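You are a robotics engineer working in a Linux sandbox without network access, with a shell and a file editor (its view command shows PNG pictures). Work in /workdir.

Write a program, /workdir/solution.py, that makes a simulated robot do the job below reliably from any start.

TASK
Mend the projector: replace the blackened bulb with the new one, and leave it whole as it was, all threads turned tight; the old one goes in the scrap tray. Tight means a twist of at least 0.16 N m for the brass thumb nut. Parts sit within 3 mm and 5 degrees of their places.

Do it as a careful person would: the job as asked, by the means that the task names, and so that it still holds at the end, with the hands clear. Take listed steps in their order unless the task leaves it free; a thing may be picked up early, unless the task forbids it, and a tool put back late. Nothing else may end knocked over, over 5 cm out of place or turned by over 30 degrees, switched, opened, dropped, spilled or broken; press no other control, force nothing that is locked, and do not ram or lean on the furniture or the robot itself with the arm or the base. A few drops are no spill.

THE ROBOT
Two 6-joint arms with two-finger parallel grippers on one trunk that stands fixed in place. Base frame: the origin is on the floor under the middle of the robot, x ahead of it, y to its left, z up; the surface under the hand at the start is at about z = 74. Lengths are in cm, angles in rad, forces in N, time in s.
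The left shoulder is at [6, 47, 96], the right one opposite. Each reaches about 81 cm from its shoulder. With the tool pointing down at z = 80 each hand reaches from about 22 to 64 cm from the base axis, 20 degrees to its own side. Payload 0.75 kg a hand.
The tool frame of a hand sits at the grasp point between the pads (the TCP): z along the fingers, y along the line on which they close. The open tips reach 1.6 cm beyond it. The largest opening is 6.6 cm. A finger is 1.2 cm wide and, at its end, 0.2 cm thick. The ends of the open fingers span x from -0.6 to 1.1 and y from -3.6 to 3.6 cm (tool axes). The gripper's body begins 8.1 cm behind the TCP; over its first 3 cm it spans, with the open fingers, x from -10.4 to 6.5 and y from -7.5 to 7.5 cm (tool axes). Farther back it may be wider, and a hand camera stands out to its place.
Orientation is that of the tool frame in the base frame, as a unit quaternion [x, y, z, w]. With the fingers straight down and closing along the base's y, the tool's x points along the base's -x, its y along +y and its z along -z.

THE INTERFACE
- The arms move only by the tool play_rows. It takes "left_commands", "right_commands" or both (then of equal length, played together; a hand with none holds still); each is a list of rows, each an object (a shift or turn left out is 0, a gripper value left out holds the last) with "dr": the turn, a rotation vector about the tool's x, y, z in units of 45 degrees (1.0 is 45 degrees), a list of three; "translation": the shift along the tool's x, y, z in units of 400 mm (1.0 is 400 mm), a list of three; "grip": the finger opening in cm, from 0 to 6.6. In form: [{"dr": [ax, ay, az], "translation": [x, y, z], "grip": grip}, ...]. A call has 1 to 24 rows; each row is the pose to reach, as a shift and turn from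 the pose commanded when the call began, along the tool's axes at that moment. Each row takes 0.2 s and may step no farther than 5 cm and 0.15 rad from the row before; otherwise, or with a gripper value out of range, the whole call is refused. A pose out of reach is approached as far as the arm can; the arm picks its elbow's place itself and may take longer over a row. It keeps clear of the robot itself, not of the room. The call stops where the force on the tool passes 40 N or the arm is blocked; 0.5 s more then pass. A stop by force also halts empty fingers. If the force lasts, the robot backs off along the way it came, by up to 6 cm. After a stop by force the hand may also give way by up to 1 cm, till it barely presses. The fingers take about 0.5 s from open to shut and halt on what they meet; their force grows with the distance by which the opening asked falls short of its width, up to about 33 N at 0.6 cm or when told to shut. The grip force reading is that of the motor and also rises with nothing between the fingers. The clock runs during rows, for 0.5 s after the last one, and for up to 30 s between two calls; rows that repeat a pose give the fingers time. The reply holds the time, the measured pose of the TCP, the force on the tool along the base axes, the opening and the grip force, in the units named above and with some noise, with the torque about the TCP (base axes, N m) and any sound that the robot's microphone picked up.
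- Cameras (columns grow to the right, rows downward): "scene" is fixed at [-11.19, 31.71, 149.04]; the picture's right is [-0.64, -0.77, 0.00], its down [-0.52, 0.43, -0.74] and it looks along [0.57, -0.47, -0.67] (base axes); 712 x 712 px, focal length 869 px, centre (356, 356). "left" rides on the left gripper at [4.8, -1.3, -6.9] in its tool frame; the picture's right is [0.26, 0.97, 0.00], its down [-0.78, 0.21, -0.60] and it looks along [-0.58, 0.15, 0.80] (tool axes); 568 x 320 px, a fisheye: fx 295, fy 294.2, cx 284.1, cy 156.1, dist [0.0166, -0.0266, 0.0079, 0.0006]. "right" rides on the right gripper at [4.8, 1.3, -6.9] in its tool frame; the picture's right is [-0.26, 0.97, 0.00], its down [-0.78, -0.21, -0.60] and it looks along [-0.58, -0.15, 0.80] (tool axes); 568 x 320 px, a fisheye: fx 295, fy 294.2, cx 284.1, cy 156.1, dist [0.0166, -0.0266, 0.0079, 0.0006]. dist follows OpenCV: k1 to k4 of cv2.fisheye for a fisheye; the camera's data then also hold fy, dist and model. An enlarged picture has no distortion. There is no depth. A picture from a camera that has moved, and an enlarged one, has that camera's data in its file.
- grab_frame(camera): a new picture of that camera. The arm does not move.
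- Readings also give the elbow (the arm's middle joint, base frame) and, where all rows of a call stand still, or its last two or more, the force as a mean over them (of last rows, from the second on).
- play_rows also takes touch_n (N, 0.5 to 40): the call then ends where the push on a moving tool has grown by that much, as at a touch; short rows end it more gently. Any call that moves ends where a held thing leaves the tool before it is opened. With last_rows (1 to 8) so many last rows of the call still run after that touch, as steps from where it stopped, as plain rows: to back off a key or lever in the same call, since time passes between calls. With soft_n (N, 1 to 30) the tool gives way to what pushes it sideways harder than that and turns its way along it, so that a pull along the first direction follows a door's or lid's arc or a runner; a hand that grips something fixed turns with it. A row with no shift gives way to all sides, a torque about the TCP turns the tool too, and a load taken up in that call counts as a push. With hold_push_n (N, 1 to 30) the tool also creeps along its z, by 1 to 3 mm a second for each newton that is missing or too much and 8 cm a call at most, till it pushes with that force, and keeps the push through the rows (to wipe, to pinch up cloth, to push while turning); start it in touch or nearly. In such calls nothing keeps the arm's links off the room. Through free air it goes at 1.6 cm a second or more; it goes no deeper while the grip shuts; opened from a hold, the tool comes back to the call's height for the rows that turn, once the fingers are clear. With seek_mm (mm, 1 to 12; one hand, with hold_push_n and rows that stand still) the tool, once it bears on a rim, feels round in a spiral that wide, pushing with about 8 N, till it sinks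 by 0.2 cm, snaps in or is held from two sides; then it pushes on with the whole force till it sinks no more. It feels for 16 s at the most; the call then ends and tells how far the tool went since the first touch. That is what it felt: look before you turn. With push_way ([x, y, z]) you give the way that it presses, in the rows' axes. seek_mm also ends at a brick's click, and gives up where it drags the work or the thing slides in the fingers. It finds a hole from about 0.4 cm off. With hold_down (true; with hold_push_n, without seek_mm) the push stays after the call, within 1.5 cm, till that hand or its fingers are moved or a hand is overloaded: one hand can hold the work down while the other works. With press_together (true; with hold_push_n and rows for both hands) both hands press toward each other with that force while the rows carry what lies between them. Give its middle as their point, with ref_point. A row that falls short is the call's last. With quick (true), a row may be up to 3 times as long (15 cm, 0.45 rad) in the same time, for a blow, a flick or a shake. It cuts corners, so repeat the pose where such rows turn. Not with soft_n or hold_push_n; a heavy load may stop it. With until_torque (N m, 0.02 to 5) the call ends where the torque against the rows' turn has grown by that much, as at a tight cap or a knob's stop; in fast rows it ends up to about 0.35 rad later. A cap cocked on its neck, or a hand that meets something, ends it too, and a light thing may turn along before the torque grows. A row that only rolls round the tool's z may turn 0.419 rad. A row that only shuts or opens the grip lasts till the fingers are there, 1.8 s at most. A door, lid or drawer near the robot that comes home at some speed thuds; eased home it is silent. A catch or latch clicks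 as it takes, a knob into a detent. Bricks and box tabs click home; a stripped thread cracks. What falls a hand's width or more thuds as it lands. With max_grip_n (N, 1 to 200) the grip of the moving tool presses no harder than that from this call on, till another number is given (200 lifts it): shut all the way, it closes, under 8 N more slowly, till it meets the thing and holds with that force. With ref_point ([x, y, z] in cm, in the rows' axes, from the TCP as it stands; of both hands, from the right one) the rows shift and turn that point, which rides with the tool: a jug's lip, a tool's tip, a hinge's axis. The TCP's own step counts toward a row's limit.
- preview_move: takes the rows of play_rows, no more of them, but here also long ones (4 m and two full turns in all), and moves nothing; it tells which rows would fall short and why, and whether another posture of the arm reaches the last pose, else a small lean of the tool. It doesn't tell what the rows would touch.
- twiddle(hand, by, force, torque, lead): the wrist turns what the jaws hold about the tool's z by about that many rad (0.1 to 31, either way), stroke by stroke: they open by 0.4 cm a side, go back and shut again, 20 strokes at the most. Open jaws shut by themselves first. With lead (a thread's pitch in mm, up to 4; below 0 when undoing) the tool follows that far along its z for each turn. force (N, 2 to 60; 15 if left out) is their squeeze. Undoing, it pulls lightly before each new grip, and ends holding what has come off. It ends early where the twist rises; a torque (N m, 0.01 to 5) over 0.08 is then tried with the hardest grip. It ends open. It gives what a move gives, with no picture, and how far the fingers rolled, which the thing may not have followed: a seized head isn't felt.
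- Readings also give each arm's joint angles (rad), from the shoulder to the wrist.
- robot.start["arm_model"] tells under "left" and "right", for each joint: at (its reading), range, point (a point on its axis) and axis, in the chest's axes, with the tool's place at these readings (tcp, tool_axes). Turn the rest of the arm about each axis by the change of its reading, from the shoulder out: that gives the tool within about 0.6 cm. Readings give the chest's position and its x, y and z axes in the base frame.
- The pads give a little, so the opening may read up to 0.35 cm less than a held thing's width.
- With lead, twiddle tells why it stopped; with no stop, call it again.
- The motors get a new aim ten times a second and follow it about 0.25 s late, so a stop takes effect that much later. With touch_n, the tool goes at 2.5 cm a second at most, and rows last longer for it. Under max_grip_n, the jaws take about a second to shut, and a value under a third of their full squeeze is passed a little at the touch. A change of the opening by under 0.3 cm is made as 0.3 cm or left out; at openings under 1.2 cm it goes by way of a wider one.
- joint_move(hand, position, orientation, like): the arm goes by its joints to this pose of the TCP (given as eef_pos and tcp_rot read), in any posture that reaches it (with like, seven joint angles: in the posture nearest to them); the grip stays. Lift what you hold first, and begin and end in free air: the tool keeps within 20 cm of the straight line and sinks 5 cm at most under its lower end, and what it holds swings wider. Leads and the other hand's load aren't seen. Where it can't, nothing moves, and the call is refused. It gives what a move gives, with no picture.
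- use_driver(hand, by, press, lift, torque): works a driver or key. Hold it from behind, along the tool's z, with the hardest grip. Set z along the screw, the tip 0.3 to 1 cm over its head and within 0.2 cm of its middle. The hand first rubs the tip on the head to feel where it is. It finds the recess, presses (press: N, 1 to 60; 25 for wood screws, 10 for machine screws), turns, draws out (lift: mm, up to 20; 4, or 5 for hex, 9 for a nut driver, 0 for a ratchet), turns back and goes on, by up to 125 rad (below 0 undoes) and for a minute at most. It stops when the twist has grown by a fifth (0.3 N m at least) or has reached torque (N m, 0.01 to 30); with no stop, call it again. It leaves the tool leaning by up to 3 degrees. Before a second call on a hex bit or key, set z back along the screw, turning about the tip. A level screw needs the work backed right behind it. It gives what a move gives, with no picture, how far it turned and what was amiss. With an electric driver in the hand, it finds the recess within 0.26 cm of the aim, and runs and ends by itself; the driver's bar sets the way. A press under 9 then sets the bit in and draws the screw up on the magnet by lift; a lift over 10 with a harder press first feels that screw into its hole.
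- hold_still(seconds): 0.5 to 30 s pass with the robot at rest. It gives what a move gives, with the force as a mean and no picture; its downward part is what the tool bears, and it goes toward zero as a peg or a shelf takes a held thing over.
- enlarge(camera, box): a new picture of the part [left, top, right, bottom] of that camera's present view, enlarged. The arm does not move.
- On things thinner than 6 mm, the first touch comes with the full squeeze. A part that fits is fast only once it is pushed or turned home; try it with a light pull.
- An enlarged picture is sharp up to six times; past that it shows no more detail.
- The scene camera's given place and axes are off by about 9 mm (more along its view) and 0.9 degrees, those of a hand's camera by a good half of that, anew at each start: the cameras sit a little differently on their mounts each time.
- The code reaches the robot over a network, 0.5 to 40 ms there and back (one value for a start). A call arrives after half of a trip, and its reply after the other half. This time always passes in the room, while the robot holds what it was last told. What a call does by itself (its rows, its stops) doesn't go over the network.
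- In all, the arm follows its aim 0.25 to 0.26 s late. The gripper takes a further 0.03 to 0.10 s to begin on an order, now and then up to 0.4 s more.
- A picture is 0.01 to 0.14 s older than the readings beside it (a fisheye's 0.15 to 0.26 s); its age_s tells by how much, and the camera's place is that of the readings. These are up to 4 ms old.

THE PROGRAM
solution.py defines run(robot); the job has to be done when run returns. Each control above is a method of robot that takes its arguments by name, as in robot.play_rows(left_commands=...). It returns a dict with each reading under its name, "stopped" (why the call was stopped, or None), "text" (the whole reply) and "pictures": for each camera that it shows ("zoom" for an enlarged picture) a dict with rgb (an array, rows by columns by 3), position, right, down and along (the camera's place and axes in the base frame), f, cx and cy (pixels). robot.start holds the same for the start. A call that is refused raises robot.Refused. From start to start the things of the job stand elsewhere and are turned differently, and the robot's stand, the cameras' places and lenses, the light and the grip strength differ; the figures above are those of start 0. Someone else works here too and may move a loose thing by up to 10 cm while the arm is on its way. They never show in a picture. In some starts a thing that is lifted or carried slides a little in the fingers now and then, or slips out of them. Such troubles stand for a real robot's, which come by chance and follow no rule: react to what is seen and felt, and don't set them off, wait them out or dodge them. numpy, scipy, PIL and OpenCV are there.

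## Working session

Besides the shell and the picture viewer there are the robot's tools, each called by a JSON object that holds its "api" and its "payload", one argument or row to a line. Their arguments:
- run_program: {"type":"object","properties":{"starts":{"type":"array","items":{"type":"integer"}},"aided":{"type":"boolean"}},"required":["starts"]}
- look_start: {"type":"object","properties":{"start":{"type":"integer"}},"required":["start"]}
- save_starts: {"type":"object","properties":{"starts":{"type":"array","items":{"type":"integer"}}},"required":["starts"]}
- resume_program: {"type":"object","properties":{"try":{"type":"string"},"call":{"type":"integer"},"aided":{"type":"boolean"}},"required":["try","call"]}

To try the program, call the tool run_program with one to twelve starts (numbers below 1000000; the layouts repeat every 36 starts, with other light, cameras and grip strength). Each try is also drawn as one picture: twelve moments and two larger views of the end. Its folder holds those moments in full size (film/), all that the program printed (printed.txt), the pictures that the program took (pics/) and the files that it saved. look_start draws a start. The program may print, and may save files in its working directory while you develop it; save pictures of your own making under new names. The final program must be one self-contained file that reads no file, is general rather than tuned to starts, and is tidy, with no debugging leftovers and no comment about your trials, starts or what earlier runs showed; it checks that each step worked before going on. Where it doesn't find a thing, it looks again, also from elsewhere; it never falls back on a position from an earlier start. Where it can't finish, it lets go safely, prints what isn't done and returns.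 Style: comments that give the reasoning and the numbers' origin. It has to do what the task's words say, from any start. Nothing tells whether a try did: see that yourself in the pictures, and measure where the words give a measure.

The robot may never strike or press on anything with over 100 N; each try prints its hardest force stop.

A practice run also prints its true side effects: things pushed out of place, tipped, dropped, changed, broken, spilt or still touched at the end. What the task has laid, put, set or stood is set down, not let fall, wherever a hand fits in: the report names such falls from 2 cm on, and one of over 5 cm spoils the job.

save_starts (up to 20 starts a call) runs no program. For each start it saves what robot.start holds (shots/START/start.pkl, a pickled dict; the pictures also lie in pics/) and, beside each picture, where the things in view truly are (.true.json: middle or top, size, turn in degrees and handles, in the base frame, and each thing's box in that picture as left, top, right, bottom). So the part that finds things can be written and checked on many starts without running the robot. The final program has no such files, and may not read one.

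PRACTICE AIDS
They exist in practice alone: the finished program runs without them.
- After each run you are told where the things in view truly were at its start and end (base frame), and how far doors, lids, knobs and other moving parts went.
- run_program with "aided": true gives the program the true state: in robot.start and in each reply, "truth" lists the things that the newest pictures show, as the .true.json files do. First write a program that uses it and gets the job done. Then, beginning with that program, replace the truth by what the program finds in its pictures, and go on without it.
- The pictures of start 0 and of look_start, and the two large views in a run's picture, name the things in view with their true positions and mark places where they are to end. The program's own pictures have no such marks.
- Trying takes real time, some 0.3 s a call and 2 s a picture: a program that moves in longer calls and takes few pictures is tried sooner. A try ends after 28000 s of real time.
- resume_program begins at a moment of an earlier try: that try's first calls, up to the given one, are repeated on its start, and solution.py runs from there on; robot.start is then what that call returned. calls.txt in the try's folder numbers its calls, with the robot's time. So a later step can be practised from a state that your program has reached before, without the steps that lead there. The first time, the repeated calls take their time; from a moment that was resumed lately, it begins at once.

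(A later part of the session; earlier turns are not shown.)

```bash
cd /workdir && cat src/b_arm.py
```

```text
# ------------------------------------------------------------------ the arms

JOINTS = [0, 1, 3, 4, 5, 6]  # the third of the seven readings is a fixed joint
# Friction lets a joint rest this far (rad) either side of its aim; the shoulder's band lies
# off centre because of gravity. These are first guesses, relearnt at every move in free air.
PLAY = np.array([0.002, 0.011, 0.007, 0.003, 0.004, 0.004])
DROOP = np.array([0.0, -0.008, 0.002, 0.002, -0.002, 0.0])
STIFFNESS = np.array([43, 265, 227, 10.4, 37, 10.4]) * 100  # N cm/rad: torque reading against lag
STRAIGHT_ELBOW = 0.62  # the elbow reads 0.2 when straight, and wanders unless it is bent by some 24 degrees
STRAIGHT_WRIST = 0.3
WRIST = np.array([0, 0, -20.0])  # where the last three axes meet, in the tool frame
# The fingers' inner faces recede, so they grip with their tips, which span x from -0.07 to 0.93.
PAD = np.array([0.43, 0, 1.5])
RAISE = -np.eye(6)[1]  # the joints' way that raises the shoulder
OPEN = 6.6


def finger_edges(width):
    """The outline of both fingers in the tool frame, triangulated from pictures at several openings."""
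    parts = []
    for s in (-1, 1):
        y = width / 2 - 0.009
        near, far = (0.928, s * y, 1.6), (-0.071, s * y, 1.59)
        parts += [line(near, far, 0.1, EZ, LIGHT, 0.1),
                  line(far, (-1.637, s * (y + 0.436), -2.91), 0.22, -EX, LIGHT),
                  line((0.928, s * (y + 0.165), 1.6), (1.433, s * (y + 1.282), -0.9), 0.13, (1, s, 0.5), LIGHT, 0.1)]
    return np.vstack(parts)


def finger_points():
    """Points on the +y finger, from cross-sections: z, the span in x, and that in y from the tip's inner edge."""
    sections = np.array([(1.6, -0.07, 0.93, 0, 0.2), (-0.9, -0.95, 1.45, 0.25, 1.3), (-2.6, -1.55, 2.2, 0.3, 2.2),
                         (-4.0, -2.1, 3.1, 0.4, 3.4), (-7.5, -3.0, 3.1, 0.4, 4.2)])
    points = []
    for z in (1.6, 1.1, 0.6, 0, -0.9, -1.8, -2.6, -4, -5.2, -6.4, -7.5):
        x0, x1, y0, y1 = (np.interp(-z, -sections[:, 0], column) for column in sections[:, 1:].T)
        points += [(x, y, z) for x in np.linspace(x0, x1, 3) for y in (y0, y1)]
    return np.array(points)


def finger_pair(width):
    finger = FINGER + (0, width / 2, 0)
    return np.vstack([finger, finger * (1, -1, 1)])


FINGER = finger_points()
# Balls round the rail, the motor and the bracket that stands out to -x.
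BODY_BALL = 1.8
BODY = np.vstack([fill(part, 2.2) for part in (box(-2.2, 2.2, -5.4, 5.4, -9.1, -8.9), box(-2.2, 2.2, -1.5, 1.5, -15, -11.5),
                                               box(-9.4, -5, -1.2, 1.2, -12.9, -10.6))])


class Arm:
    """One arm, addressed by the true pose of its tool in the world frame.

    The joints' zeros are off by up to 6 degrees and the camera sits up to 1 cm off its given
    place, so both are measured: the camera against its own fingers, the joints against the cover.
    """

    def __init__(self, link, side):
        self.link, self.side = link, side
        start = link.robot.start
        model = start["arm_model"][side]
        chest = np.array([0, 0, round(start["chest position"][2])])
        self.q0 = np.array(model["at"])[JOINTS]
        self.limits = np.array(model["range"])[JOINTS] + [0.1, -0.1]
        self.limits[2, 0], self.limits[4, 0] = STRAIGHT_ELBOW, STRAIGHT_WRIST
        self.points = np.array(model["point"])[JOINTS] + chest
        self.axes = unit(np.array(model["axis"])[JOINTS])
        self.tool0 = pose(nearest_rotation(np.array(model["tool_axes"]).T), np.array(model["tcp"]) + chest)
        # The tool's z is the last joint's axis; rounding in the model must not make a roll wobble.
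        self.clockwise = np.sign(self.axes[5] @ self.tool0[:3, 2])  # the reading's way that tightens a nut
        self.axes[5], self.points[5] = self.tool0[:3, 2] * self.clockwise, self.tool0[:3, 3]
        self.lens = View(start["pictures"][side])
        self.mount = inv(self.tool0) @ self.lens.T  # the camera in the tool frame
        self.mount_prior = (self.mount, np.diag([0.01] * 3 + [0.6] * 3) ** 2)
        self.mount_measured = False
        self.faults = np.zeros(9)  # six joint zeros, and the sag of shoulder, elbow and wrist
        self.base_prior = self.base = np.eye(4)  # the base frame in the world frame
        self.sightings = []
        self.read()
        self.aim = self.q.copy()  # the joints as last commanded
        self.band = np.stack([-PLAY, PLAY]) + DROOP  # aim minus reading at which a joint starts to move

    # Kinematics as the readings tell it.

    def chain(self, q):
        """The tool's pose, and the joints' axes and points, in the base frame."""
        M, axes, points = np.eye(4), [], []
        for axis, point, angle in zip(self.axes, self.points, q - self.q0):
            axes.append(M[:3, :3] @ axis)
            points.append(M[:3, :3] @ point + M[:3, 3])
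            R = turn(axis * angle)
            M = M @ pose(R, point - R @ point)
        return M @ self.tool0, np.array(axes), np.array(points)

    def read(self):
        """The joints read in steps of 1.5 mrad; the finer tool position sharpens them."""
        r = self.link.reading
        q = np.array(r[self.side + "_joint angles"])[JOINTS]
        read = pose(Rotation.from_quat(r[self.side + "_tcp_rot"]).as_matrix(), r[self.side + "_eef_pos"])
        T, axes, points = self.chain(q)
        w = np.array([1 / 0.001] * 3 + [1 / 0.012] * 3)
        J = np.vstack([axes.T, np.cross(axes, T[:3, 3] - points).T]) * w[:, None]
        self.q = q + np.linalg.solve(J.T @ J + np.eye(6) / 0.0006 ** 2, J.T @ (w * between(T, read)))
        self.width = r[self.side + "_gripper_width"]
        self.force = np.array(r[self.side + "_contact_force"])
        self.torque = np.array(r[self.side + "_wrist_torque"])

    # Kinematics as it truly is.

    def errors(self, q, faults=None):
        """True joint angles minus readings."""
        faults = self.faults if faults is None else faults
        # Gravity's moments on shoulder, elbow and wrist, as shares of those of a stretched arm.
        forearm = q[1] + q[2] - np.pi / 2
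        hand = np.cos(forearm) * np.cos(q[4]) - np.sin(forearm) * np.sin(q[4]) * np.cos(q[3])
        wrist = np.cos(forearm) * np.cos(q[4]) * np.cos(q[3]) - np.sin(forearm) * np.sin(q[4])
        shoulder = 0.5 * (np.sin(q[1]) + np.cos(forearm)) + 0.1 * hand
        return faults[:6] + [0, faults[6] * shoulder, faults[7] * (np.cos(forearm) + 0.2 * hand), 0, faults[8] * wrist, 0]

    def true(self, q):
        return self.base @ self.chain(q + self.errors(q))[0]

    @property
    def T(self):
        return self.true(self.q)

    @property
    def shoulder(self):
        return apply(self.base, self.points[1])

    def jacobian(self, q, point=(0, 0, 0)):
        """The turn of the tool and the shift of a point of it for each joint, in the world's axes."""
        T, axes, points = self.chain(q + self.errors(q))
        R = self.base[:3, :3]
        return np.vstack([R @ axes.T, R @ np.cross(axes, apply(T, point) - points).T])

    def solve(self, T, q):
        """The readings near q at which the tool truly is at T, or None."""
        q = q.copy()
        w = np.array([20.0] * 3 + [1.0] * 3)
        for _ in range(40):
            e = between(self.true(q), T) * w
            size = np.linalg.norm(e)
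            if size < 2e-3:
                return q
            J = self.jacobian(q) * w[:, None]
            step = np.linalg.solve(J.T @ J + np.eye(6) * (0.01 + 0.3 * size), J.T @ e)
            q += step * min(1, 0.5 / (np.abs(step).max() + 1e-12))
            q[2] = max(q[2], 0.3)
        return None

    def reach(self, T, q):
        """The readings near q for T. At the end of its reach, the tool tips about its pads toward the shoulder."""
        point = apply(T, PAD)
        for lean in np.arange(0, 6, 0.5) * DEG:
            found = self.solve(pose(tipped(heading(self.shoulder - point), lean), point) @ shift(*-point) @ T, q)
            if found is not None and self.slack(found) > -0.07:
                return found
        raise Trouble(f"the {self.side} arm cannot reach {np.round(T[:3, 3], 1)}")

    def posture(self, T):
        """The readings for T in closed form, with the elbow up and each joint clear of its limits, or None."""
        T = inv(self.base) @ T
        shoulder, elbow, wrist = self.points[1], self.points[2], self.points[4]
        upper, fore, reach = elbow - shoulder, wrist - elbow, apply(T, WRIST) - shoulder
        a, b, c = np.linalg.norm([upper, fore, reach], axis=1)
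        if not 20 < c < a + b:
            return None
        bend = np.arccos((c * c - a * a - b * b) / (2 * a * b))
        rise = np.arcsin(reach[2] / c) + np.arctan2(b * np.sin(bend), a + b * np.cos(bend))
        ahead = unit((wrist - shoulder) * [1, 1, 0])
        q = self.q0 + [angle_about(self.axes[0], ahead, reach), np.arctan2(upper[2], upper @ ahead) - rise,
                       bend - angle_between(upper, fore), 0, 0, 0]
        _, _, points = self.chain(q)
        q[4] = angle_between(points[4] - points[2], T[:3, 2])
        for joint, column in ((3, 2), (5, 0)):
            now, axes, _ = self.chain(q)
            q[joint] += angle_about(axes[joint], now[:3, column], T[:3, column])
        q = (q - self.errors(q) + np.pi) % (2 * np.pi) - np.pi
        return q if self.slack(q) > 0 else None

    def slack(self, q):
        """How far the joints are from their limits."""
        return min((q - self.limits[:, 0]).min(), (self.limits[:, 1] - q).min())

    def balls(self, q, width):
        """Centres and radii of balls that cover the arm and the hand, and the tool's pose."""
        T, _, points = self.chain(q + self.errors(q))
        T, points = self.base @ T, apply(self.base, points)
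        hand = apply(T, np.vstack([finger_pair(width), BODY, self.mount[:3, 3] + (0.5, 0, -0.8), WRIST * 0.85]))
        links = np.vstack([np.linspace(points[1], points[2], 7), np.linspace(points[2], points[4], 9)])
        radii = np.r_[np.zeros(2 * len(FINGER)), np.full(len(BODY), BODY_BALL), 2.2, 3.8, np.full(len(links), 4.2)]
        return np.vstack([hand, links]), radii, T

    # Calibration.

    def measure_mount(self):
        """Places the camera in the tool frame from the fingers' outlines at two openings."""
        pictures = []
        for opening in (3.5, OPEN):
            self.grip(opening)
            pictures.append((View(self.link.call("grab_frame", camera=self.side)["pictures"][self.side]), finger_edges(self.width)))
        # 1 cm on the mount is 30 pixels at the fingertips, so each fit starts from a coarse search at one depth.
        axis, sigma, fits = np.arange(-1.44, 1.45, 0.08), np.array([0.6 * DEG] * 3 + [0.8] * 3), []
        for depth in np.arange(-1.8, 1.81, 0.2):
            moves = np.array(list(itertools.product(axis, axis, [depth]))) @ self.mount[:3, :3].T
            score = sum(contrast(view, edges[::2], self.mount, -moves, 0.09) for view, edges in pictures)
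            fits.append(fit_pose(lambda _: [(view, edges, lambda X: X) for view, edges in pictures],
                                 shift(*moves[score.argmax()]) @ self.mount, sigma, (6, 4, 2.5, 2), 0.7))
        fit = max(fits, key=lambda fit: fit.good)
        if fit.share < 0.75:
            return False
        information = np.linalg.inv(fit.cov + np.diag([0.15 * DEG] * 3 + [0.01] * 3) ** 2)
        self.mount, self.mount_measured = fit.T, True
        self.mount_prior = (fit.T, np.linalg.inv(information + np.diag(sigma ** -2)))
        return True

    def learn(self, camera):
        """Refits the arm's faults and its place in the world to the camera poses fitted so far."""
        if not self.sightings:
            self.base_prior = self.base = shift(*(camera.T - self.T @ self.mount)[:2, 3]) @ self.base
        base = self.base_prior
        # Backlash, which the model leaves out, moves the camera by about 0.2 degrees and 0.8 mm.
        cov = camera.cov + np.diag([0.2 * DEG] * 3 + [0.08] * 3) ** 2
        self.sightings.append((self.q.copy(), camera, np.linalg.cholesky(np.linalg.inv(cov)).T))
        mount0, mount_cov = self.mount_prior
        mount_root = np.linalg.cholesky(np.linalg.inv(mount_cov)).T
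        spread = np.r_[np.array([1.5, 2, 2, 4, 3, 4]) * DEG, 0.02, 0.02, 0.01, np.array([0.4, 0.4, 4]) * DEG, 3, 3, 0.7]

        def unpack(x):
            return x[:9], pose(turn(x[9:12]), x[12:15]) @ base, nudge(mount0, x[15:])

        def misses(x):
            faults, frame, mount = unpack(x)
            r = [root @ (between(fit.T, frame @ self.chain(q + self.errors(q, faults))[0] @ mount) - fit.mean)
                 for q, fit, root in self.sightings]
            return np.concatenate(r + [x[:15] / spread, mount_root @ x[15:]])

        D = self.base @ inv(base)
        x = np.r_[self.faults, rotvec(D[:3, :3]), D[:3, 3], between(mount0, self.mount)]
        scale = np.r_[spread, [0.01] * 3, [0.3] * 3]
        for loss in ("linear", "soft_l1"):
            x = least_squares(misses, x, loss=loss, f_scale=2.0, x_scale=scale, max_nfev=5).x
        self.faults, self.base, self.mount = unpack(x)

    # Pictures.

    def look(self):
        """A picture with the camera's true pose, the fingers masked."""
        view = View(self.link.call("grab_frame", camera=self.side)["pictures"][self.side])
        view.T, view.mask = self.T @ self.mount, self.finger_mask()
        return view

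    def finger_mask(self):
        mask = np.zeros(self.lens.mask.shape, np.uint8)
        for s in (-1, 1):
            uv = self.lens.project((FINGER[FINGER[:, 2] > -6.5] + (0, self.width / 2, 0)) * (1, s, 1), self.mount)
            # A fisheye bends straight edges, so the finger is drawn slice by slice.
            for first in range(0, len(uv) - 6, 6):
                cv2.fillConvexPoly(mask, cv2.convexHull(np.clip(uv[first:first + 12], -3000, 3000).astype(np.int32)), 1)
        return cv2.dilate(mask, np.ones((7, 7), np.uint8)) > 0

    # Motion.

    def play(self, aims):
        """Sends joint aims as rows, adding rows where a step would pass the limits of 5 cm and
        0.15 rad (0.419 for a plain roll)."""
        steps, last = [], self.aim
        for aim in aims:
            d = between(self.chain(last)[0], self.chain(aim)[0])
            most = 0.4 if np.abs(aim - last)[:5].max() < 1e-9 else 0.14
            n = int(max(np.linalg.norm(d[:3]) / most, abs(aim[5] - last[5]) / most, np.linalg.norm(d[3:]) / 4.6)) + 1
            steps += [last + (aim - last) * (i + 1) / n for i in range(n)]
            last = aim
        # The joints take half a second to come to rest, and a picture is a quarter of a second old.
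        steps += [last] * 2
        for batch in np.array_split(np.array(steps), (len(steps) + 23) // 24):
            origin = inv(self.chain(self.aim)[0])
            rows = [{"translation": (D[:3, 3] / 40).tolist(), "dr": (rotvec(D[:3, :3]) / (np.pi / 4)).tolist()}
                    for D in (origin @ self.chain(aim)[0] for aim in batch)]
            self.send(rows)
            self.aim = batch[-1].copy()

    def send(self, rows, **options):
        stopped = self.link.call("play_rows", **{self.side + "_commands": rows}, **options)["stopped"]
        if stopped:
            # After a stop the robot takes its measured pose as the new aim.
            self.aim = self.q.copy()
            raise Trouble(stopped.split(";")[0])

    def aims(self, postures):
        """Aims that lead the postures by each joint's friction band, and the way each joint moves last."""
        middle, half = self.band.mean(0), 0.5 * (self.band[1] - self.band[0])
        # A joint left at the edge of its band creeps on, so those that are to rest are eased off.
        lead = np.clip(self.aim - self.q, middle - 0.5 * half, middle + 0.5 * half)
        way, last, aims = np.zeros(6), self.q.copy(), []
        for q in postures:
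            moves = np.abs(q - last) > 0.0006
            way, last = np.where(moves, np.sign(q - last), way), np.where(moves, q, last)
            lead = np.where(way == 0, lead, middle + way * half)
            aims.append(q + lead)
        return np.array(aims), way

    def follow(self, postures, free=True):
        """Drives the readings through the postures. In free air, the lead that is left at the end
        tells where the band really lies."""
        aims, way = self.aims(postures)
        self.play(aims)
        if free:
            for j in np.flatnonzero(way):
                lag, edge, s = self.aim[j] - self.q[j], int(way[j] > 0), way[j]
                self.band[1 - edge, j] = lag - s * np.clip(s * (lag - self.band[1 - edge, j]), 0.8 * PLAY[j], 3 * PLAY[j])
                self.band[edge, j] = lag
            # A band far off its usual place means that the aim is not where it is thought to be.
            off = self.band.mean(0) - DROOP
            off -= np.clip(off, -0.012, 0.012)
            self.band, self.aim = self.band - off, self.aim - off

    def rows(self, corners):
        """Postures along straight pieces in joint space, easing in and out, at most 3 cm and
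        0.13 rad apart. Gives them and the way gone at each, in cm."""
        dense = np.vstack([np.linspace(a, b, 8, endpoint=False) for a, b in zip(corners, corners[1:])] + [corners[-1]])
        poses = [self.chain(q)[0] for q in dense]
        steps = np.array([between(A, B) for A, B in zip(poses, poses[1:])])
        sizes = np.maximum.reduce([np.linalg.norm(steps[:, 3:], axis=1), np.linalg.norm(steps[:, :3], axis=1) * 3 / 0.13,
                                   np.abs(np.diff(dense, axis=0)).max(1) * 3 / 0.16])
        marks = np.r_[0, np.cumsum(sizes + 1e-6)]
        count = np.arange(int(marks[-1] / 3) + 6)
        speeds = np.minimum(np.minimum(count + 1, 0.6 * (len(count) - count)), 3.5)
        gone = np.cumsum(speeds) / speeds.sum() * marks[-1]
        return np.column_stack([np.interp(gone, marks, column) for column in dense.T]), gone

    def move(self, T, speed=5.0, free=True):
        """Goes along a straight line to T, easing in and out, at about speed cm/s."""
        q, T0 = self.q, self.T
        d = between(T0, T)
        n = int(max(np.linalg.norm(d[3:]) / (0.2 * speed), np.linalg.norm(d[:3]) / 0.06)) + 1
        n += 2 * (n > 1)
        postures = []
        for t in np.arange(1, n + 1) / n:
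            q = self.reach(nudge(T0, d * (0.4 * t + 0.6 * t * t * (3 - 2 * t))), q)
            postures.append(q)
        self.follow(postures, free)

    def settle(self, T, point=PAD, across=0.05, tries=5):
        """Brings a point of the tool to its place at T in small steps. The big joints stick and
        slip by about 3 mrad, so the wrist takes up what is left, at the cost of a slight tilt."""
        scale = np.array([0.7 * DEG] * 3 + [across, across, 0.15])
        for _ in range(tries):
            e = np.r_[between(self.T, T)[:3], apply(T, point) - apply(self.T, point)] / scale
            if max(np.linalg.norm(e[:3]), np.hypot(*e[3:5]), abs(e[5])) < 1:
                return
            J, options = self.jacobian(self.q, point) / scale[:, None], []
            for moving in itertools.product((0, 1), repeat=3):
                A = J * (moving + (1, 1, 1))
                step = np.linalg.solve(A.T @ A + np.eye(6) / 0.03 ** 2, A.T @ e)
                options.append((np.sum((J @ step - e) ** 2) + 0.2 * sum(moving), step))
            step = min(options, key=lambda option: option[0])[1]
            self.follow([self.q + 0.5 * step, self.q + step])

    def advance(self, T, step=0.3):
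        """Goes straight to T in short steps, and stops at a touch. Gives how far it stayed short."""
        start = self.T
        d = between(start, T)
        length, way = np.linalg.norm(d[3:]), unit(d[3:])
        # Friction shifts the force reading by several newtons, but stays the same on the way down.
        unloaded = max(self.force[2], 1.5)
        for t in np.r_[np.linspace(0, 1, int(length / step) + 2)[1:], 1]:
            self.move(nudge(start, d * t), 5 * step, False)
            short = (T[:3, 3] - self.T[:3, 3]) @ way
            if self.force[2] > unloaded + 4.5 or short > (1 - t) * length + 0.9 or short < 0.12:
                break
        return short

    def ease(self):
        """Puts each aim in the middle of its band. At the band's edge a joint yields to the least push."""
        self.play([self.q + self.band.mean(0)])

    def push(self, force, point=PAD):
        """Makes a point of the tool push upward with about that force (N; below 0 downward). Each joint's
        aim leads by its share of the load, so that the soft arm does not push sideways as well."""
        lead = self.jacobian(self.q, point)[5] * force / STIFFNESS
        half = 0.5 * (self.band[1] - self.band[0])
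        aim = self.q + self.band.mean(0) + lead + np.clip(lead, -half, half)
        self.play([self.aim + (aim - self.aim) * t for t in (0.33, 0.67, 1)])

    def roll(self, reading):
        """Turns only the last joint, to the given reading, easing in and out so that the soft wrist does not swing."""
        start = self.aim[5]
        t = np.linspace(0, 1, int(abs(reading - start) / 0.27) + 3)[1:]
        self.play([np.r_[self.aim[:5], angle] for angle in start + (reading - start) * t * t * (3 - 2 * t)])

    def spin(self, reading, point, place):
        """Turns the last joint to the given reading while a point of the tool, which lies off that joint's axis,
        is kept at a place near by: sideways by the wrist, in height by urging the shoulder within its band."""
        q, rise, postures = self.q.copy(), 0.7 * (place - apply(self.T, point))[2], []
        for angle in np.linspace(q[5], reading, int(abs(reading - q[5]) / 0.135) + 2)[1:]:
            q = np.r_[q[:5], angle]
            q[3:5] += np.linalg.solve(self.jacobian(q, point)[3:5, 3:5], (place - apply(self.true(q), point))[:2])
            postures.append(q)
        aims, _ = self.aims(postures)
        aims[:, :3] = self.aim[:3]
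        aims[:, 1] = np.clip(self.aim[1] + rise / self.jacobian(q, point)[5, 1], *(q[1] + self.band[:, 1]))
        self.play(aims)

    def grip(self, width, force=None):
        """Sets the opening, or shuts with at most force N. Gives the opening reached."""
        options = {} if force is None else {"max_grip_n": float(force)}
        self.send([{"grip": float(width)}] * 2, **options)
        return self.width


class Link:
    """Passes calls to the robot, keeps the arms' readings fresh and collects what is heard."""

    def __init__(self, robot):
        self.robot, self.reading, self.arms, self.heard = robot, robot.start, [], ""

    def call(self, name, **arguments):
        try:
            reply = getattr(self.robot, name)(**arguments)
        except self.robot.Refused as refusal:
            raise Trouble(f"{name} was refused: {refusal}")
        self.heard += "".join(text for text in reply["text"].splitlines() if text.startswith("heard"))
        if "left_joint angles" in reply:
            self.reading = reply
            for arm in self.arms:
                arm.read()
        return reply
```

```bash
cd /workdir && cp -r src src_030 && cat src/z_dev.py && cat dev/t.sh dev/k.py dev/k2.py && ls runs | tail -15
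```

```text
# ---- development only
import pickle, time as _time, copyreg, traceback
np.set_printoptions(precision=2, suppress=True, linewidth=200)
LOG = []; OFFSET = [0]; JOB = [None]; TRUTH = {}
def say(*a):
    with open('trace.txt', 'a') as f: print(f'[{len(LOG) + OFFSET[0]} {JOB[0].link.reading["time_s"] if JOB[0] and JOB[0].link.reading else 0:.0f}s]', *a, file=f)
_call = Link.call
def _logged(self, name, **kw):
    r = _call(self, name, **kw)
    d = dict(r); d['pictures'] = {c: {k: v for k, v in p.items() if k != 'rgb'} for c, p in r.get('pictures', {}).items()}
    d['est'] = {a.side: dict(T=a.T, q=a.q.copy(), mount=a.mount.copy(), width=a.width, aim=a.aim.copy()) for a in self.arms}
    d['extra'] = []
    if d['pictures']: d['things'] = [(t.name, None if t.local is None else t.T, getattr(t.parent, 'name', None) or getattr(t.parent, 'side', None)) for t in JOB[0].things]
    LOG.append((name, kw, d))
    for t in r.get('truth') or []:
        if 'centre' in t: TRUTH[t['name']] = (t, len(LOG))
    if r.get('stopped'): say('STOP', name, r['stopped'])
    for l in r['text'].splitlines():
        if l.startswith('heard'): say(l)
    return r
Link.call = _logged
NAMES = {'projector': ('projector', (0, 9.8, 2.6)), 'cover': ('louvred cover', (0, 2.8, -4.9)), 'nut': ('brass thumb nut', (0, 0, .75)), 'heat glass': ('green heat glass', (0, 0, -4.3)),
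         'old bulb': ('blackened bulb', (0, 0, 0)), 'new bulb': ('new bulb', (0, 0, 0)), 'tray': ('scrap tray', (0, 0, 1.1))}
def vs_truth(th, T=None):
    n, c = NAMES[th.name]; T = th.T if T is None else T
    if n not in TRUTH or TRUTH[n][1] < len(LOG) or not hasattr(JOB[0], 'origin'): return ''
    t = TRUTH[n][0]; p = np.array(t['centre']) - JOB[0].origin
    return f"TRUE {p} y{t['yaw']:.0f} t{t['tilt']} err {apply(T, c) - p}"
def brief(T): return f"{T[:3, 3]} rot {rotvec(T[:3, :3]) / DEG}"
def wrap(cls, name, after):
    f = getattr(cls, name)
    def g(self, *a, **k):
        t = _time.process_time(); r = f(self, *a, **k); after(self, r, _time.process_time() - t, *a, **k); return r
    setattr(cls, name, g)
def _note(th, fit, tag):
    for e in LOG[::-1]:
        if e[2]['pictures']: e[2]['extra'].append((th.name, fit.T, fit.good, fit.shown, fit.score, tag)); break
def _match(self, fit, dt, th, view, start, half, sigma):
    _note(th, fit, 'match'); say(' match', th.name, 'OK' if fit.sure else 'NO', fit.good, fit.shown, f'{fit.score:.2f}', 'd', between(start, fit.T)[3:], between(start, fit.T)[:3] / DEG, vs_truth(th, fit.T))
wrap(Room, 'match', _match)
_fit = Room.fit; LAST = [None]
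def _fit2(self, th, *a, **k):
    fit = _fit(self, th, *a, **k); LAST[0] = max([fit] + ([LAST[0]] if LAST[0] else []), key=lambda f: f.good); return fit
Room.fit = _fit2
_sl = Room.sight_load
def _sight_load(self, view, arm):
    th = self.load(arm); before = th.local; LAST[0] = None; r = _sl(self, view, arm); fit = LAST[0]; _note(th, fit, 'load'); d = between(before, th.local)
    say(' load', th.name, 'OK' if r else 'NO', fit.good, fit.shown, f'{fit.score:.2f}', 'd', d[3:], d[:3] / DEG, 'w', arm.width, vs_truth(th)); return r
Room.sight_load = _sight_load
wrap(Room, 'sight', lambda s, r, dt, view, th, half: th.parent and say(' seated', th.name, th.local[:3, 3] - th.seat[:3, 3], vs_truth(th)))
wrap(Room, 'search', lambda s, r, dt, view, th, c: say('search', th.name, r, c, f'{dt:.1f}s', brief(th.T) if r else ''))
wrap(Room, 'place_camera', lambda s, r, dt, view, half: say('camera', f'{dt:.1f}s', r and (r.good, r.shown, between(view.T, r.T)[3:], between(view.T, r.T)[:3] / DEG)))
wrap(Room, 'calibrate', lambda s, r, dt, arm, half: say('calibrated', arm.side, r, arm.faults / DEG, arm.base[:3, 3], 'resid', [np.linalg.norm(between(f.T, arm.true(q) @ arm.mount)[3:]).round(2).item() for q, f, _ in arm.sightings]))
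wrap(Arm, 'measure_mount', lambda s, r, dt: say('mount', s.side, r, s.mount[:3, 3]))
wrap(Room, 'travel', lambda s, r, dt, arm, T: say('travel', arm.side, T[:3, 3], 'q', arm.q, 'err', between(T, arm.T)[3:], f'{dt:.1f}s'))
wrap(Arm, 'advance', lambda s, r, dt, T, step=0.3: say(' advance', s.side, T[:3, 3], f'short {r:.2f}', 'F', s.force, 'err', between(T, s.T)[3:]))
wrap(Arm, 'push', lambda s, r, dt, force, **k: say(' push', s.side, force, 'at', s.T[:3, 3], 'F', s.force, 'w', s.width))
wrap(Arm, 'spin', lambda s, r, dt, reading, *a, **k: say(' spun', s.side, f'{s.q[5]:.3f} lag {s.aim[5] - s.q[5]:.3f} twist {JOB[0].twist(s):.3f}', 'F', s.force, 'w', s.width, 'pad', apply(inv(JOB[0].nut.T) @ s.T, PAD), vs_truth(JOB[0].nut)[:34]))
wrap(Handler, 'pinch', lambda s, r, dt, arm, th, g, sq: say('pinch', th.name, arm.width, 'pad in thing', apply(inv(th.T) @ arm.T, PAD)))
wrap(Handler, 'plan', lambda s, r, dt, th, *a: say('plan', th.name, f'{r.cost:.1f} {dt:.1f}s', r.arm and (r.arm.side, f'lean {angle_between(r.grasp.T[:3, 2], -EZ) / DEG:.0f}', apply(r.grasp.T, PAD))))
wrap(Job, 'comes_off', lambda s, r, dt, arm: say(' pull', r, [round(float(e[2]['est'][arm.side]['T'][2, 3]), 2) for e in LOG[-3:]], vs_truth(s.nut)))
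wrap(Job, 'wrench', lambda s, r, dt, arm: say(' wrench', f'{r:.3f}', [int(1000 * e[2][arm.side + '_wrist_torque'][2]) for e in LOG[-21:] if e[0] == 'play_rows'], 'grip', LOG[-1][2][arm.side + '_finger_force'], vs_truth(s.nut)[:30], TRUTH.get('projector', [{}])[0].get('yaw')))
_cl = Handler.check_load
def _check_load(self, arm):
    r = _cl(self, arm); th = self.load(arm); d = between(self.projector.T @ th.seat, th.T)[3:]
    if np.hypot(*d[:2]) < 1 and d[2] < 1.75: say('  height', th.name, f'{d[2]:.2f}', vs_truth(th)[:24])
    return r
Handler.check_load = _check_load
def dump(): pickle.dump(LOG, open('log.pkl', 'wb'))
def save_state(name, obj):
    link = obj.link
    robot, reading, link.robot, link.reading = link.robot, link.reading, None, None
    import io, zlib
    class P(pickle.Pickler):
        def reducer_override(self, o):
            if isinstance(o, (Grasp, Plan)): return (type(o), tuple(o))
            if isinstance(o, Thing): return (copyreg._reconstructor, (type(o), object, None), {k: v for k, v in o.__dict__.items() if k in ('name', 'parent', 'local', 'grasp', 'lost')})
            if globals().get(type(o).__name__) is type(o) and not isinstance(o, type): return (copyreg._reconstructor, (type(o), object, None), o.__dict__)
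            return NotImplemented
        def persistent_id(self, o):
            if isinstance(o, type) and globals().get(o.__name__) is o: return o.__name__
            if isinstance(o, np.ndarray) and o.size > 50000: return (o.shape, o.dtype.str)
    f = io.BytesIO(); P(f).dump(obj); open(f'{name}_{len(LOG) + OFFSET[0]}.state', 'wb').write(zlib.compress(f.getvalue()))
    link.robot, link.reading = robot, reading
def load_state(robot, blob, n):
    import io, zlib, base64
    class U(pickle.Unpickler):
        def persistent_load(self, p): return globals()[p] if isinstance(p, str) else np.zeros(p[0], p[1])
    job = U(io.BytesIO(zlib.decompress(base64.b64decode(blob)))).load()
    for t, fresh in [(t, f) for t in job.things for f in make_things() if f.name == t.name]:
        for k, v in fresh.__dict__.items(): t.__dict__.setdefault(k, v)
    job.link.robot = robot; job.link.reading = robot.start; OFFSET[0] = n
    return job
_run, _Job, _attempt = run, Job, attempt
ORDER = ['calib', 'find the', 'unscrew', 'set the nut', 'set the cover', 'set the heat', 'pull', 'lay', 'stand', 'press', 'put the heat', 'put the cover', 'put the nut', 'turn', '']
SEEN = set()
class Enough(BaseException): pass
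def attempt(job, name, step):
    i = [name.startswith(o) for o in ORDER].index(True)
    if i not in SEEN: save_state(f's{i}', job); SEEN.add(i)
    if i >= globals().get('UNTIL', 99): raise Enough
    say('=====', i, name); dump()
    def logged():
        try: step()
        except Trouble as e: say('TROUBLE', e); raise
        except Exception: say('TROUBLE', traceback.format_exc()); raise
    return _attempt(job, name, logged)
def run(robot):
    job = JOB[0] = load_state(robot, BLOB, NCALL) if 'BLOB' in globals() else Job(robot)
    for t in robot.start.get('truth') or []:
        if 'nut' in t['name'] and 'centre' in t and not hasattr(job, 'origin'): job.origin = np.array(t['centre']) * [1, 1, 0]
    if 'FIX' in globals(): exec(FIX)
    job.__class__.__new__ = lambda cls, *a: job if a else object.__new__(cls); job.__class__.__init__ = lambda *a: None
    try: _run(robot)
    except Enough: print('stopped early')
    except Exception: say(traceback.format_exc()); raise
    finally: dump()
#!/bin/bash
# t.sh RUN FROM TO [EXCLUDE] : trace lines by call number
awk -v a=$2 -v b=$3 '{n=substr($1,2)+0; if (n>=a && n<=b) print}' /workdir/runs/$1/trace.txt | grep -Ev "${4:-seated}" | sed -E 's/  +/ /g; s/\[ /[/g; s/ \]/]/g; s/^\[([0-9]+) [0-9]+s\]/\1/; s/TRUE //; s/([^0-9])0\.([0-9])/\1.\2/g; s/ d \[[^]]*\] \[[^]]*\]//' | cut -c1-${W:-150}
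# kinematic dry run of the whole job: perfect arms and eyes
exec(open('/workdir/dev/p4.py').read().split("if __name__")[0])
NOTE=[]
def _follow(s,postures,free=True): s.q=np.array(postures[-1]).copy(); s.aim=s.q.copy()
Arm.follow=_follow; Arm.play=lambda s,aims:None; Arm.ease=lambda s:None; Arm.settle=lambda s,T,*a,**k:s.move(T)
def _grip(s,w,force=None): s.width=w; return w
Arm.grip=_grip
def _adv(s,T,step=0.3):
    s.move(T); return 0
Arm.advance=_adv
Room.look=lambda s,arm,opening=None:(opening and s.load(arm) is None and arm.grip(opening)) or True
Room.sight=lambda s,*a:True; Room.sight_load=lambda s,*a:True; Room.search=lambda s,v,t,c:(setattr(t,'lost',False) or True); Room.in_seat=lambda *a:False
def _pinch(s,arm,th,g,sq): arm.width=g.width; th.grasp=g; NOTE.append(f'{th.name[:3]}:{arm.side[0].upper()}')
Handler.pinch=_pinch
def _sd(s,arm,goal):
    th=s.load(arm); arm.move(goal@inv(th.local)); th.set(s.levelled(th,th.T)); s.let_go(arm,th.grasp,EZ); arm.grip(OPEN); NOTE.append(f'>({th.T[0,3]:.0f},{th.T[1,3]:.0f})')
Handler.set_down=_sd
def _ins(s,arm,goal,leeway,proof=None):
    th=s.load(arm); arm.move(s.projector.T@goal@inv(th.local)); th.set(s.projector.T@th.seat,s.projector)
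Handler.insert=_ins
def _push(s,f,point=PAD):
    s.link.heard+='pop' if f>0 else 'snap' if JOBS[0].new.parent is JOBS[0].projector else ''
Arm.push=_push
_hd=Job.hold_down
def hd(s,arm):
    Arm.advance=lambda a,T,step=0.3:(a.move(shift(0,0,1.5)@T),1)[1]
    try: _hd(s,arm)
    finally: Arm.advance=_adv
Job.hold_down=hd
def uns(s):
    arm=s.come_to_nut(-1); s.grip_nut(arm,9); arm.q[5]=np.random.uniform(-2.8,2.8); s.lift(arm,s.nut)
Job.unscrew=uns
def tig(s):
    arm=s.come_to_nut(1); s.tight=True; s.let_go(arm,GRASPS['nut'][0])
Job.tighten=tig
JOBS=[None]
def one(a):
    s,seed=a; rng=np.random.default_rng(seed*100+s); np.random.seed(seed*100+s); NOTE.clear(); t=time.time()
    job,o=world(s,flip=seed%2,cal=seed-1 if seed else None); JOBS[0]=job; job.surveyed=True
    if MOVE:
        th=[job.new,job.tray][seed//2%2]
        for _ in range(200):
            d=rng.uniform(3,10); ang=rng.uniform(0,6.28); T=th.resting(th.T[0,3]+d*np.cos(ang),th.T[1,3]+d*np.sin(ang),th.yaw(th.T)+rng.uniform(-.4,.4))
            P=apply(T,th.points)
            if Solids(job.parts([th])[2:]).distance(P).min()>0.3 and all(floor_under(*p[:2])==BOARD for p in P[::5]): th.set(T); job.leaflet_x=max(job.leaflet_x,T[0,3]+3.5); break
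    n=0
    for _ in range(30):
        steps=job.to_do()
        if not steps or n>3: break
        try: steps[0][1]()
        except Trouble as e: NOTE.append(f'[{steps[0][0][:14]}: {e}]'); n+=1; job.recover()
    out=' '.join(NOTE).replace(' >','>')
    return f'{s}/{seed} {"FAIL " if steps else ""}{time.time()-t:.0f}s '+out
FLIP={}; MOVE='move' in sys.argv
from multiprocessing import Pool
args=[a for a in sys.argv[1:] if a!='move']
seeds=[int(x) for x in args[0].split(',')]; starts=[int(x) for x in args[1:]] or range(36)
with Pool(2) as p:
    for line in p.imap(one,[(s,k) for k in seeds for s in starts]): print(line,flush=True)
# dry run up to the first trouble; leaves job
src=open('/workdir/dev/k.py').read().split('def one(a)')[0]; exec(src)
def upto(s,cal=None,stop=None):
    job,o=world(s,cal=cal); JOBS[0]=job; job.surveyed=True; np.random.seed(0); NOTE.clear()
    while job.to_do():
        name,step=job.to_do()[0]
        if stop and name.startswith(stop): break
        try: step()
        except Trouble as e: print(name,e); job.recover(); break
    print(' '.join(NOTE)); return job
def why(job,arm,T,width,solids):
    if T[2,2]>=0: return 'up'
    if solids.distance(apply(T, finger_pair(width)[::3])).min()<=0.1: return 'finger'
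    q=arm.posture(T)
    if q is None:
        lim=arm.limits.copy(); arm.limits=lim+[-9,9]; q=arm.posture(T); arm.limits=lim
        return 'far' if q is None else 'joint%d%s'%(np.minimum(q-lim[:,0],lim[:,1]-q).argmin(),'-' if (q-lim[:,0]).min()<0 else '+')
    c,r,_=arm.balls(q,width); d=solids.distance(c)-r; i=d.argmin()
    if d[i]<=0.1: return f'ball{r[i]}'
    return 'ok' if job.clearance(arm,q,width,solids)>0.1 else 'self'
027_start107
027_start97
029_start8
030_start112
030_start116
030_start118
030_start119
030_start120
030_start121
030_start122
030_start126
030_start127
030_start133
030_start134
030_start135
```

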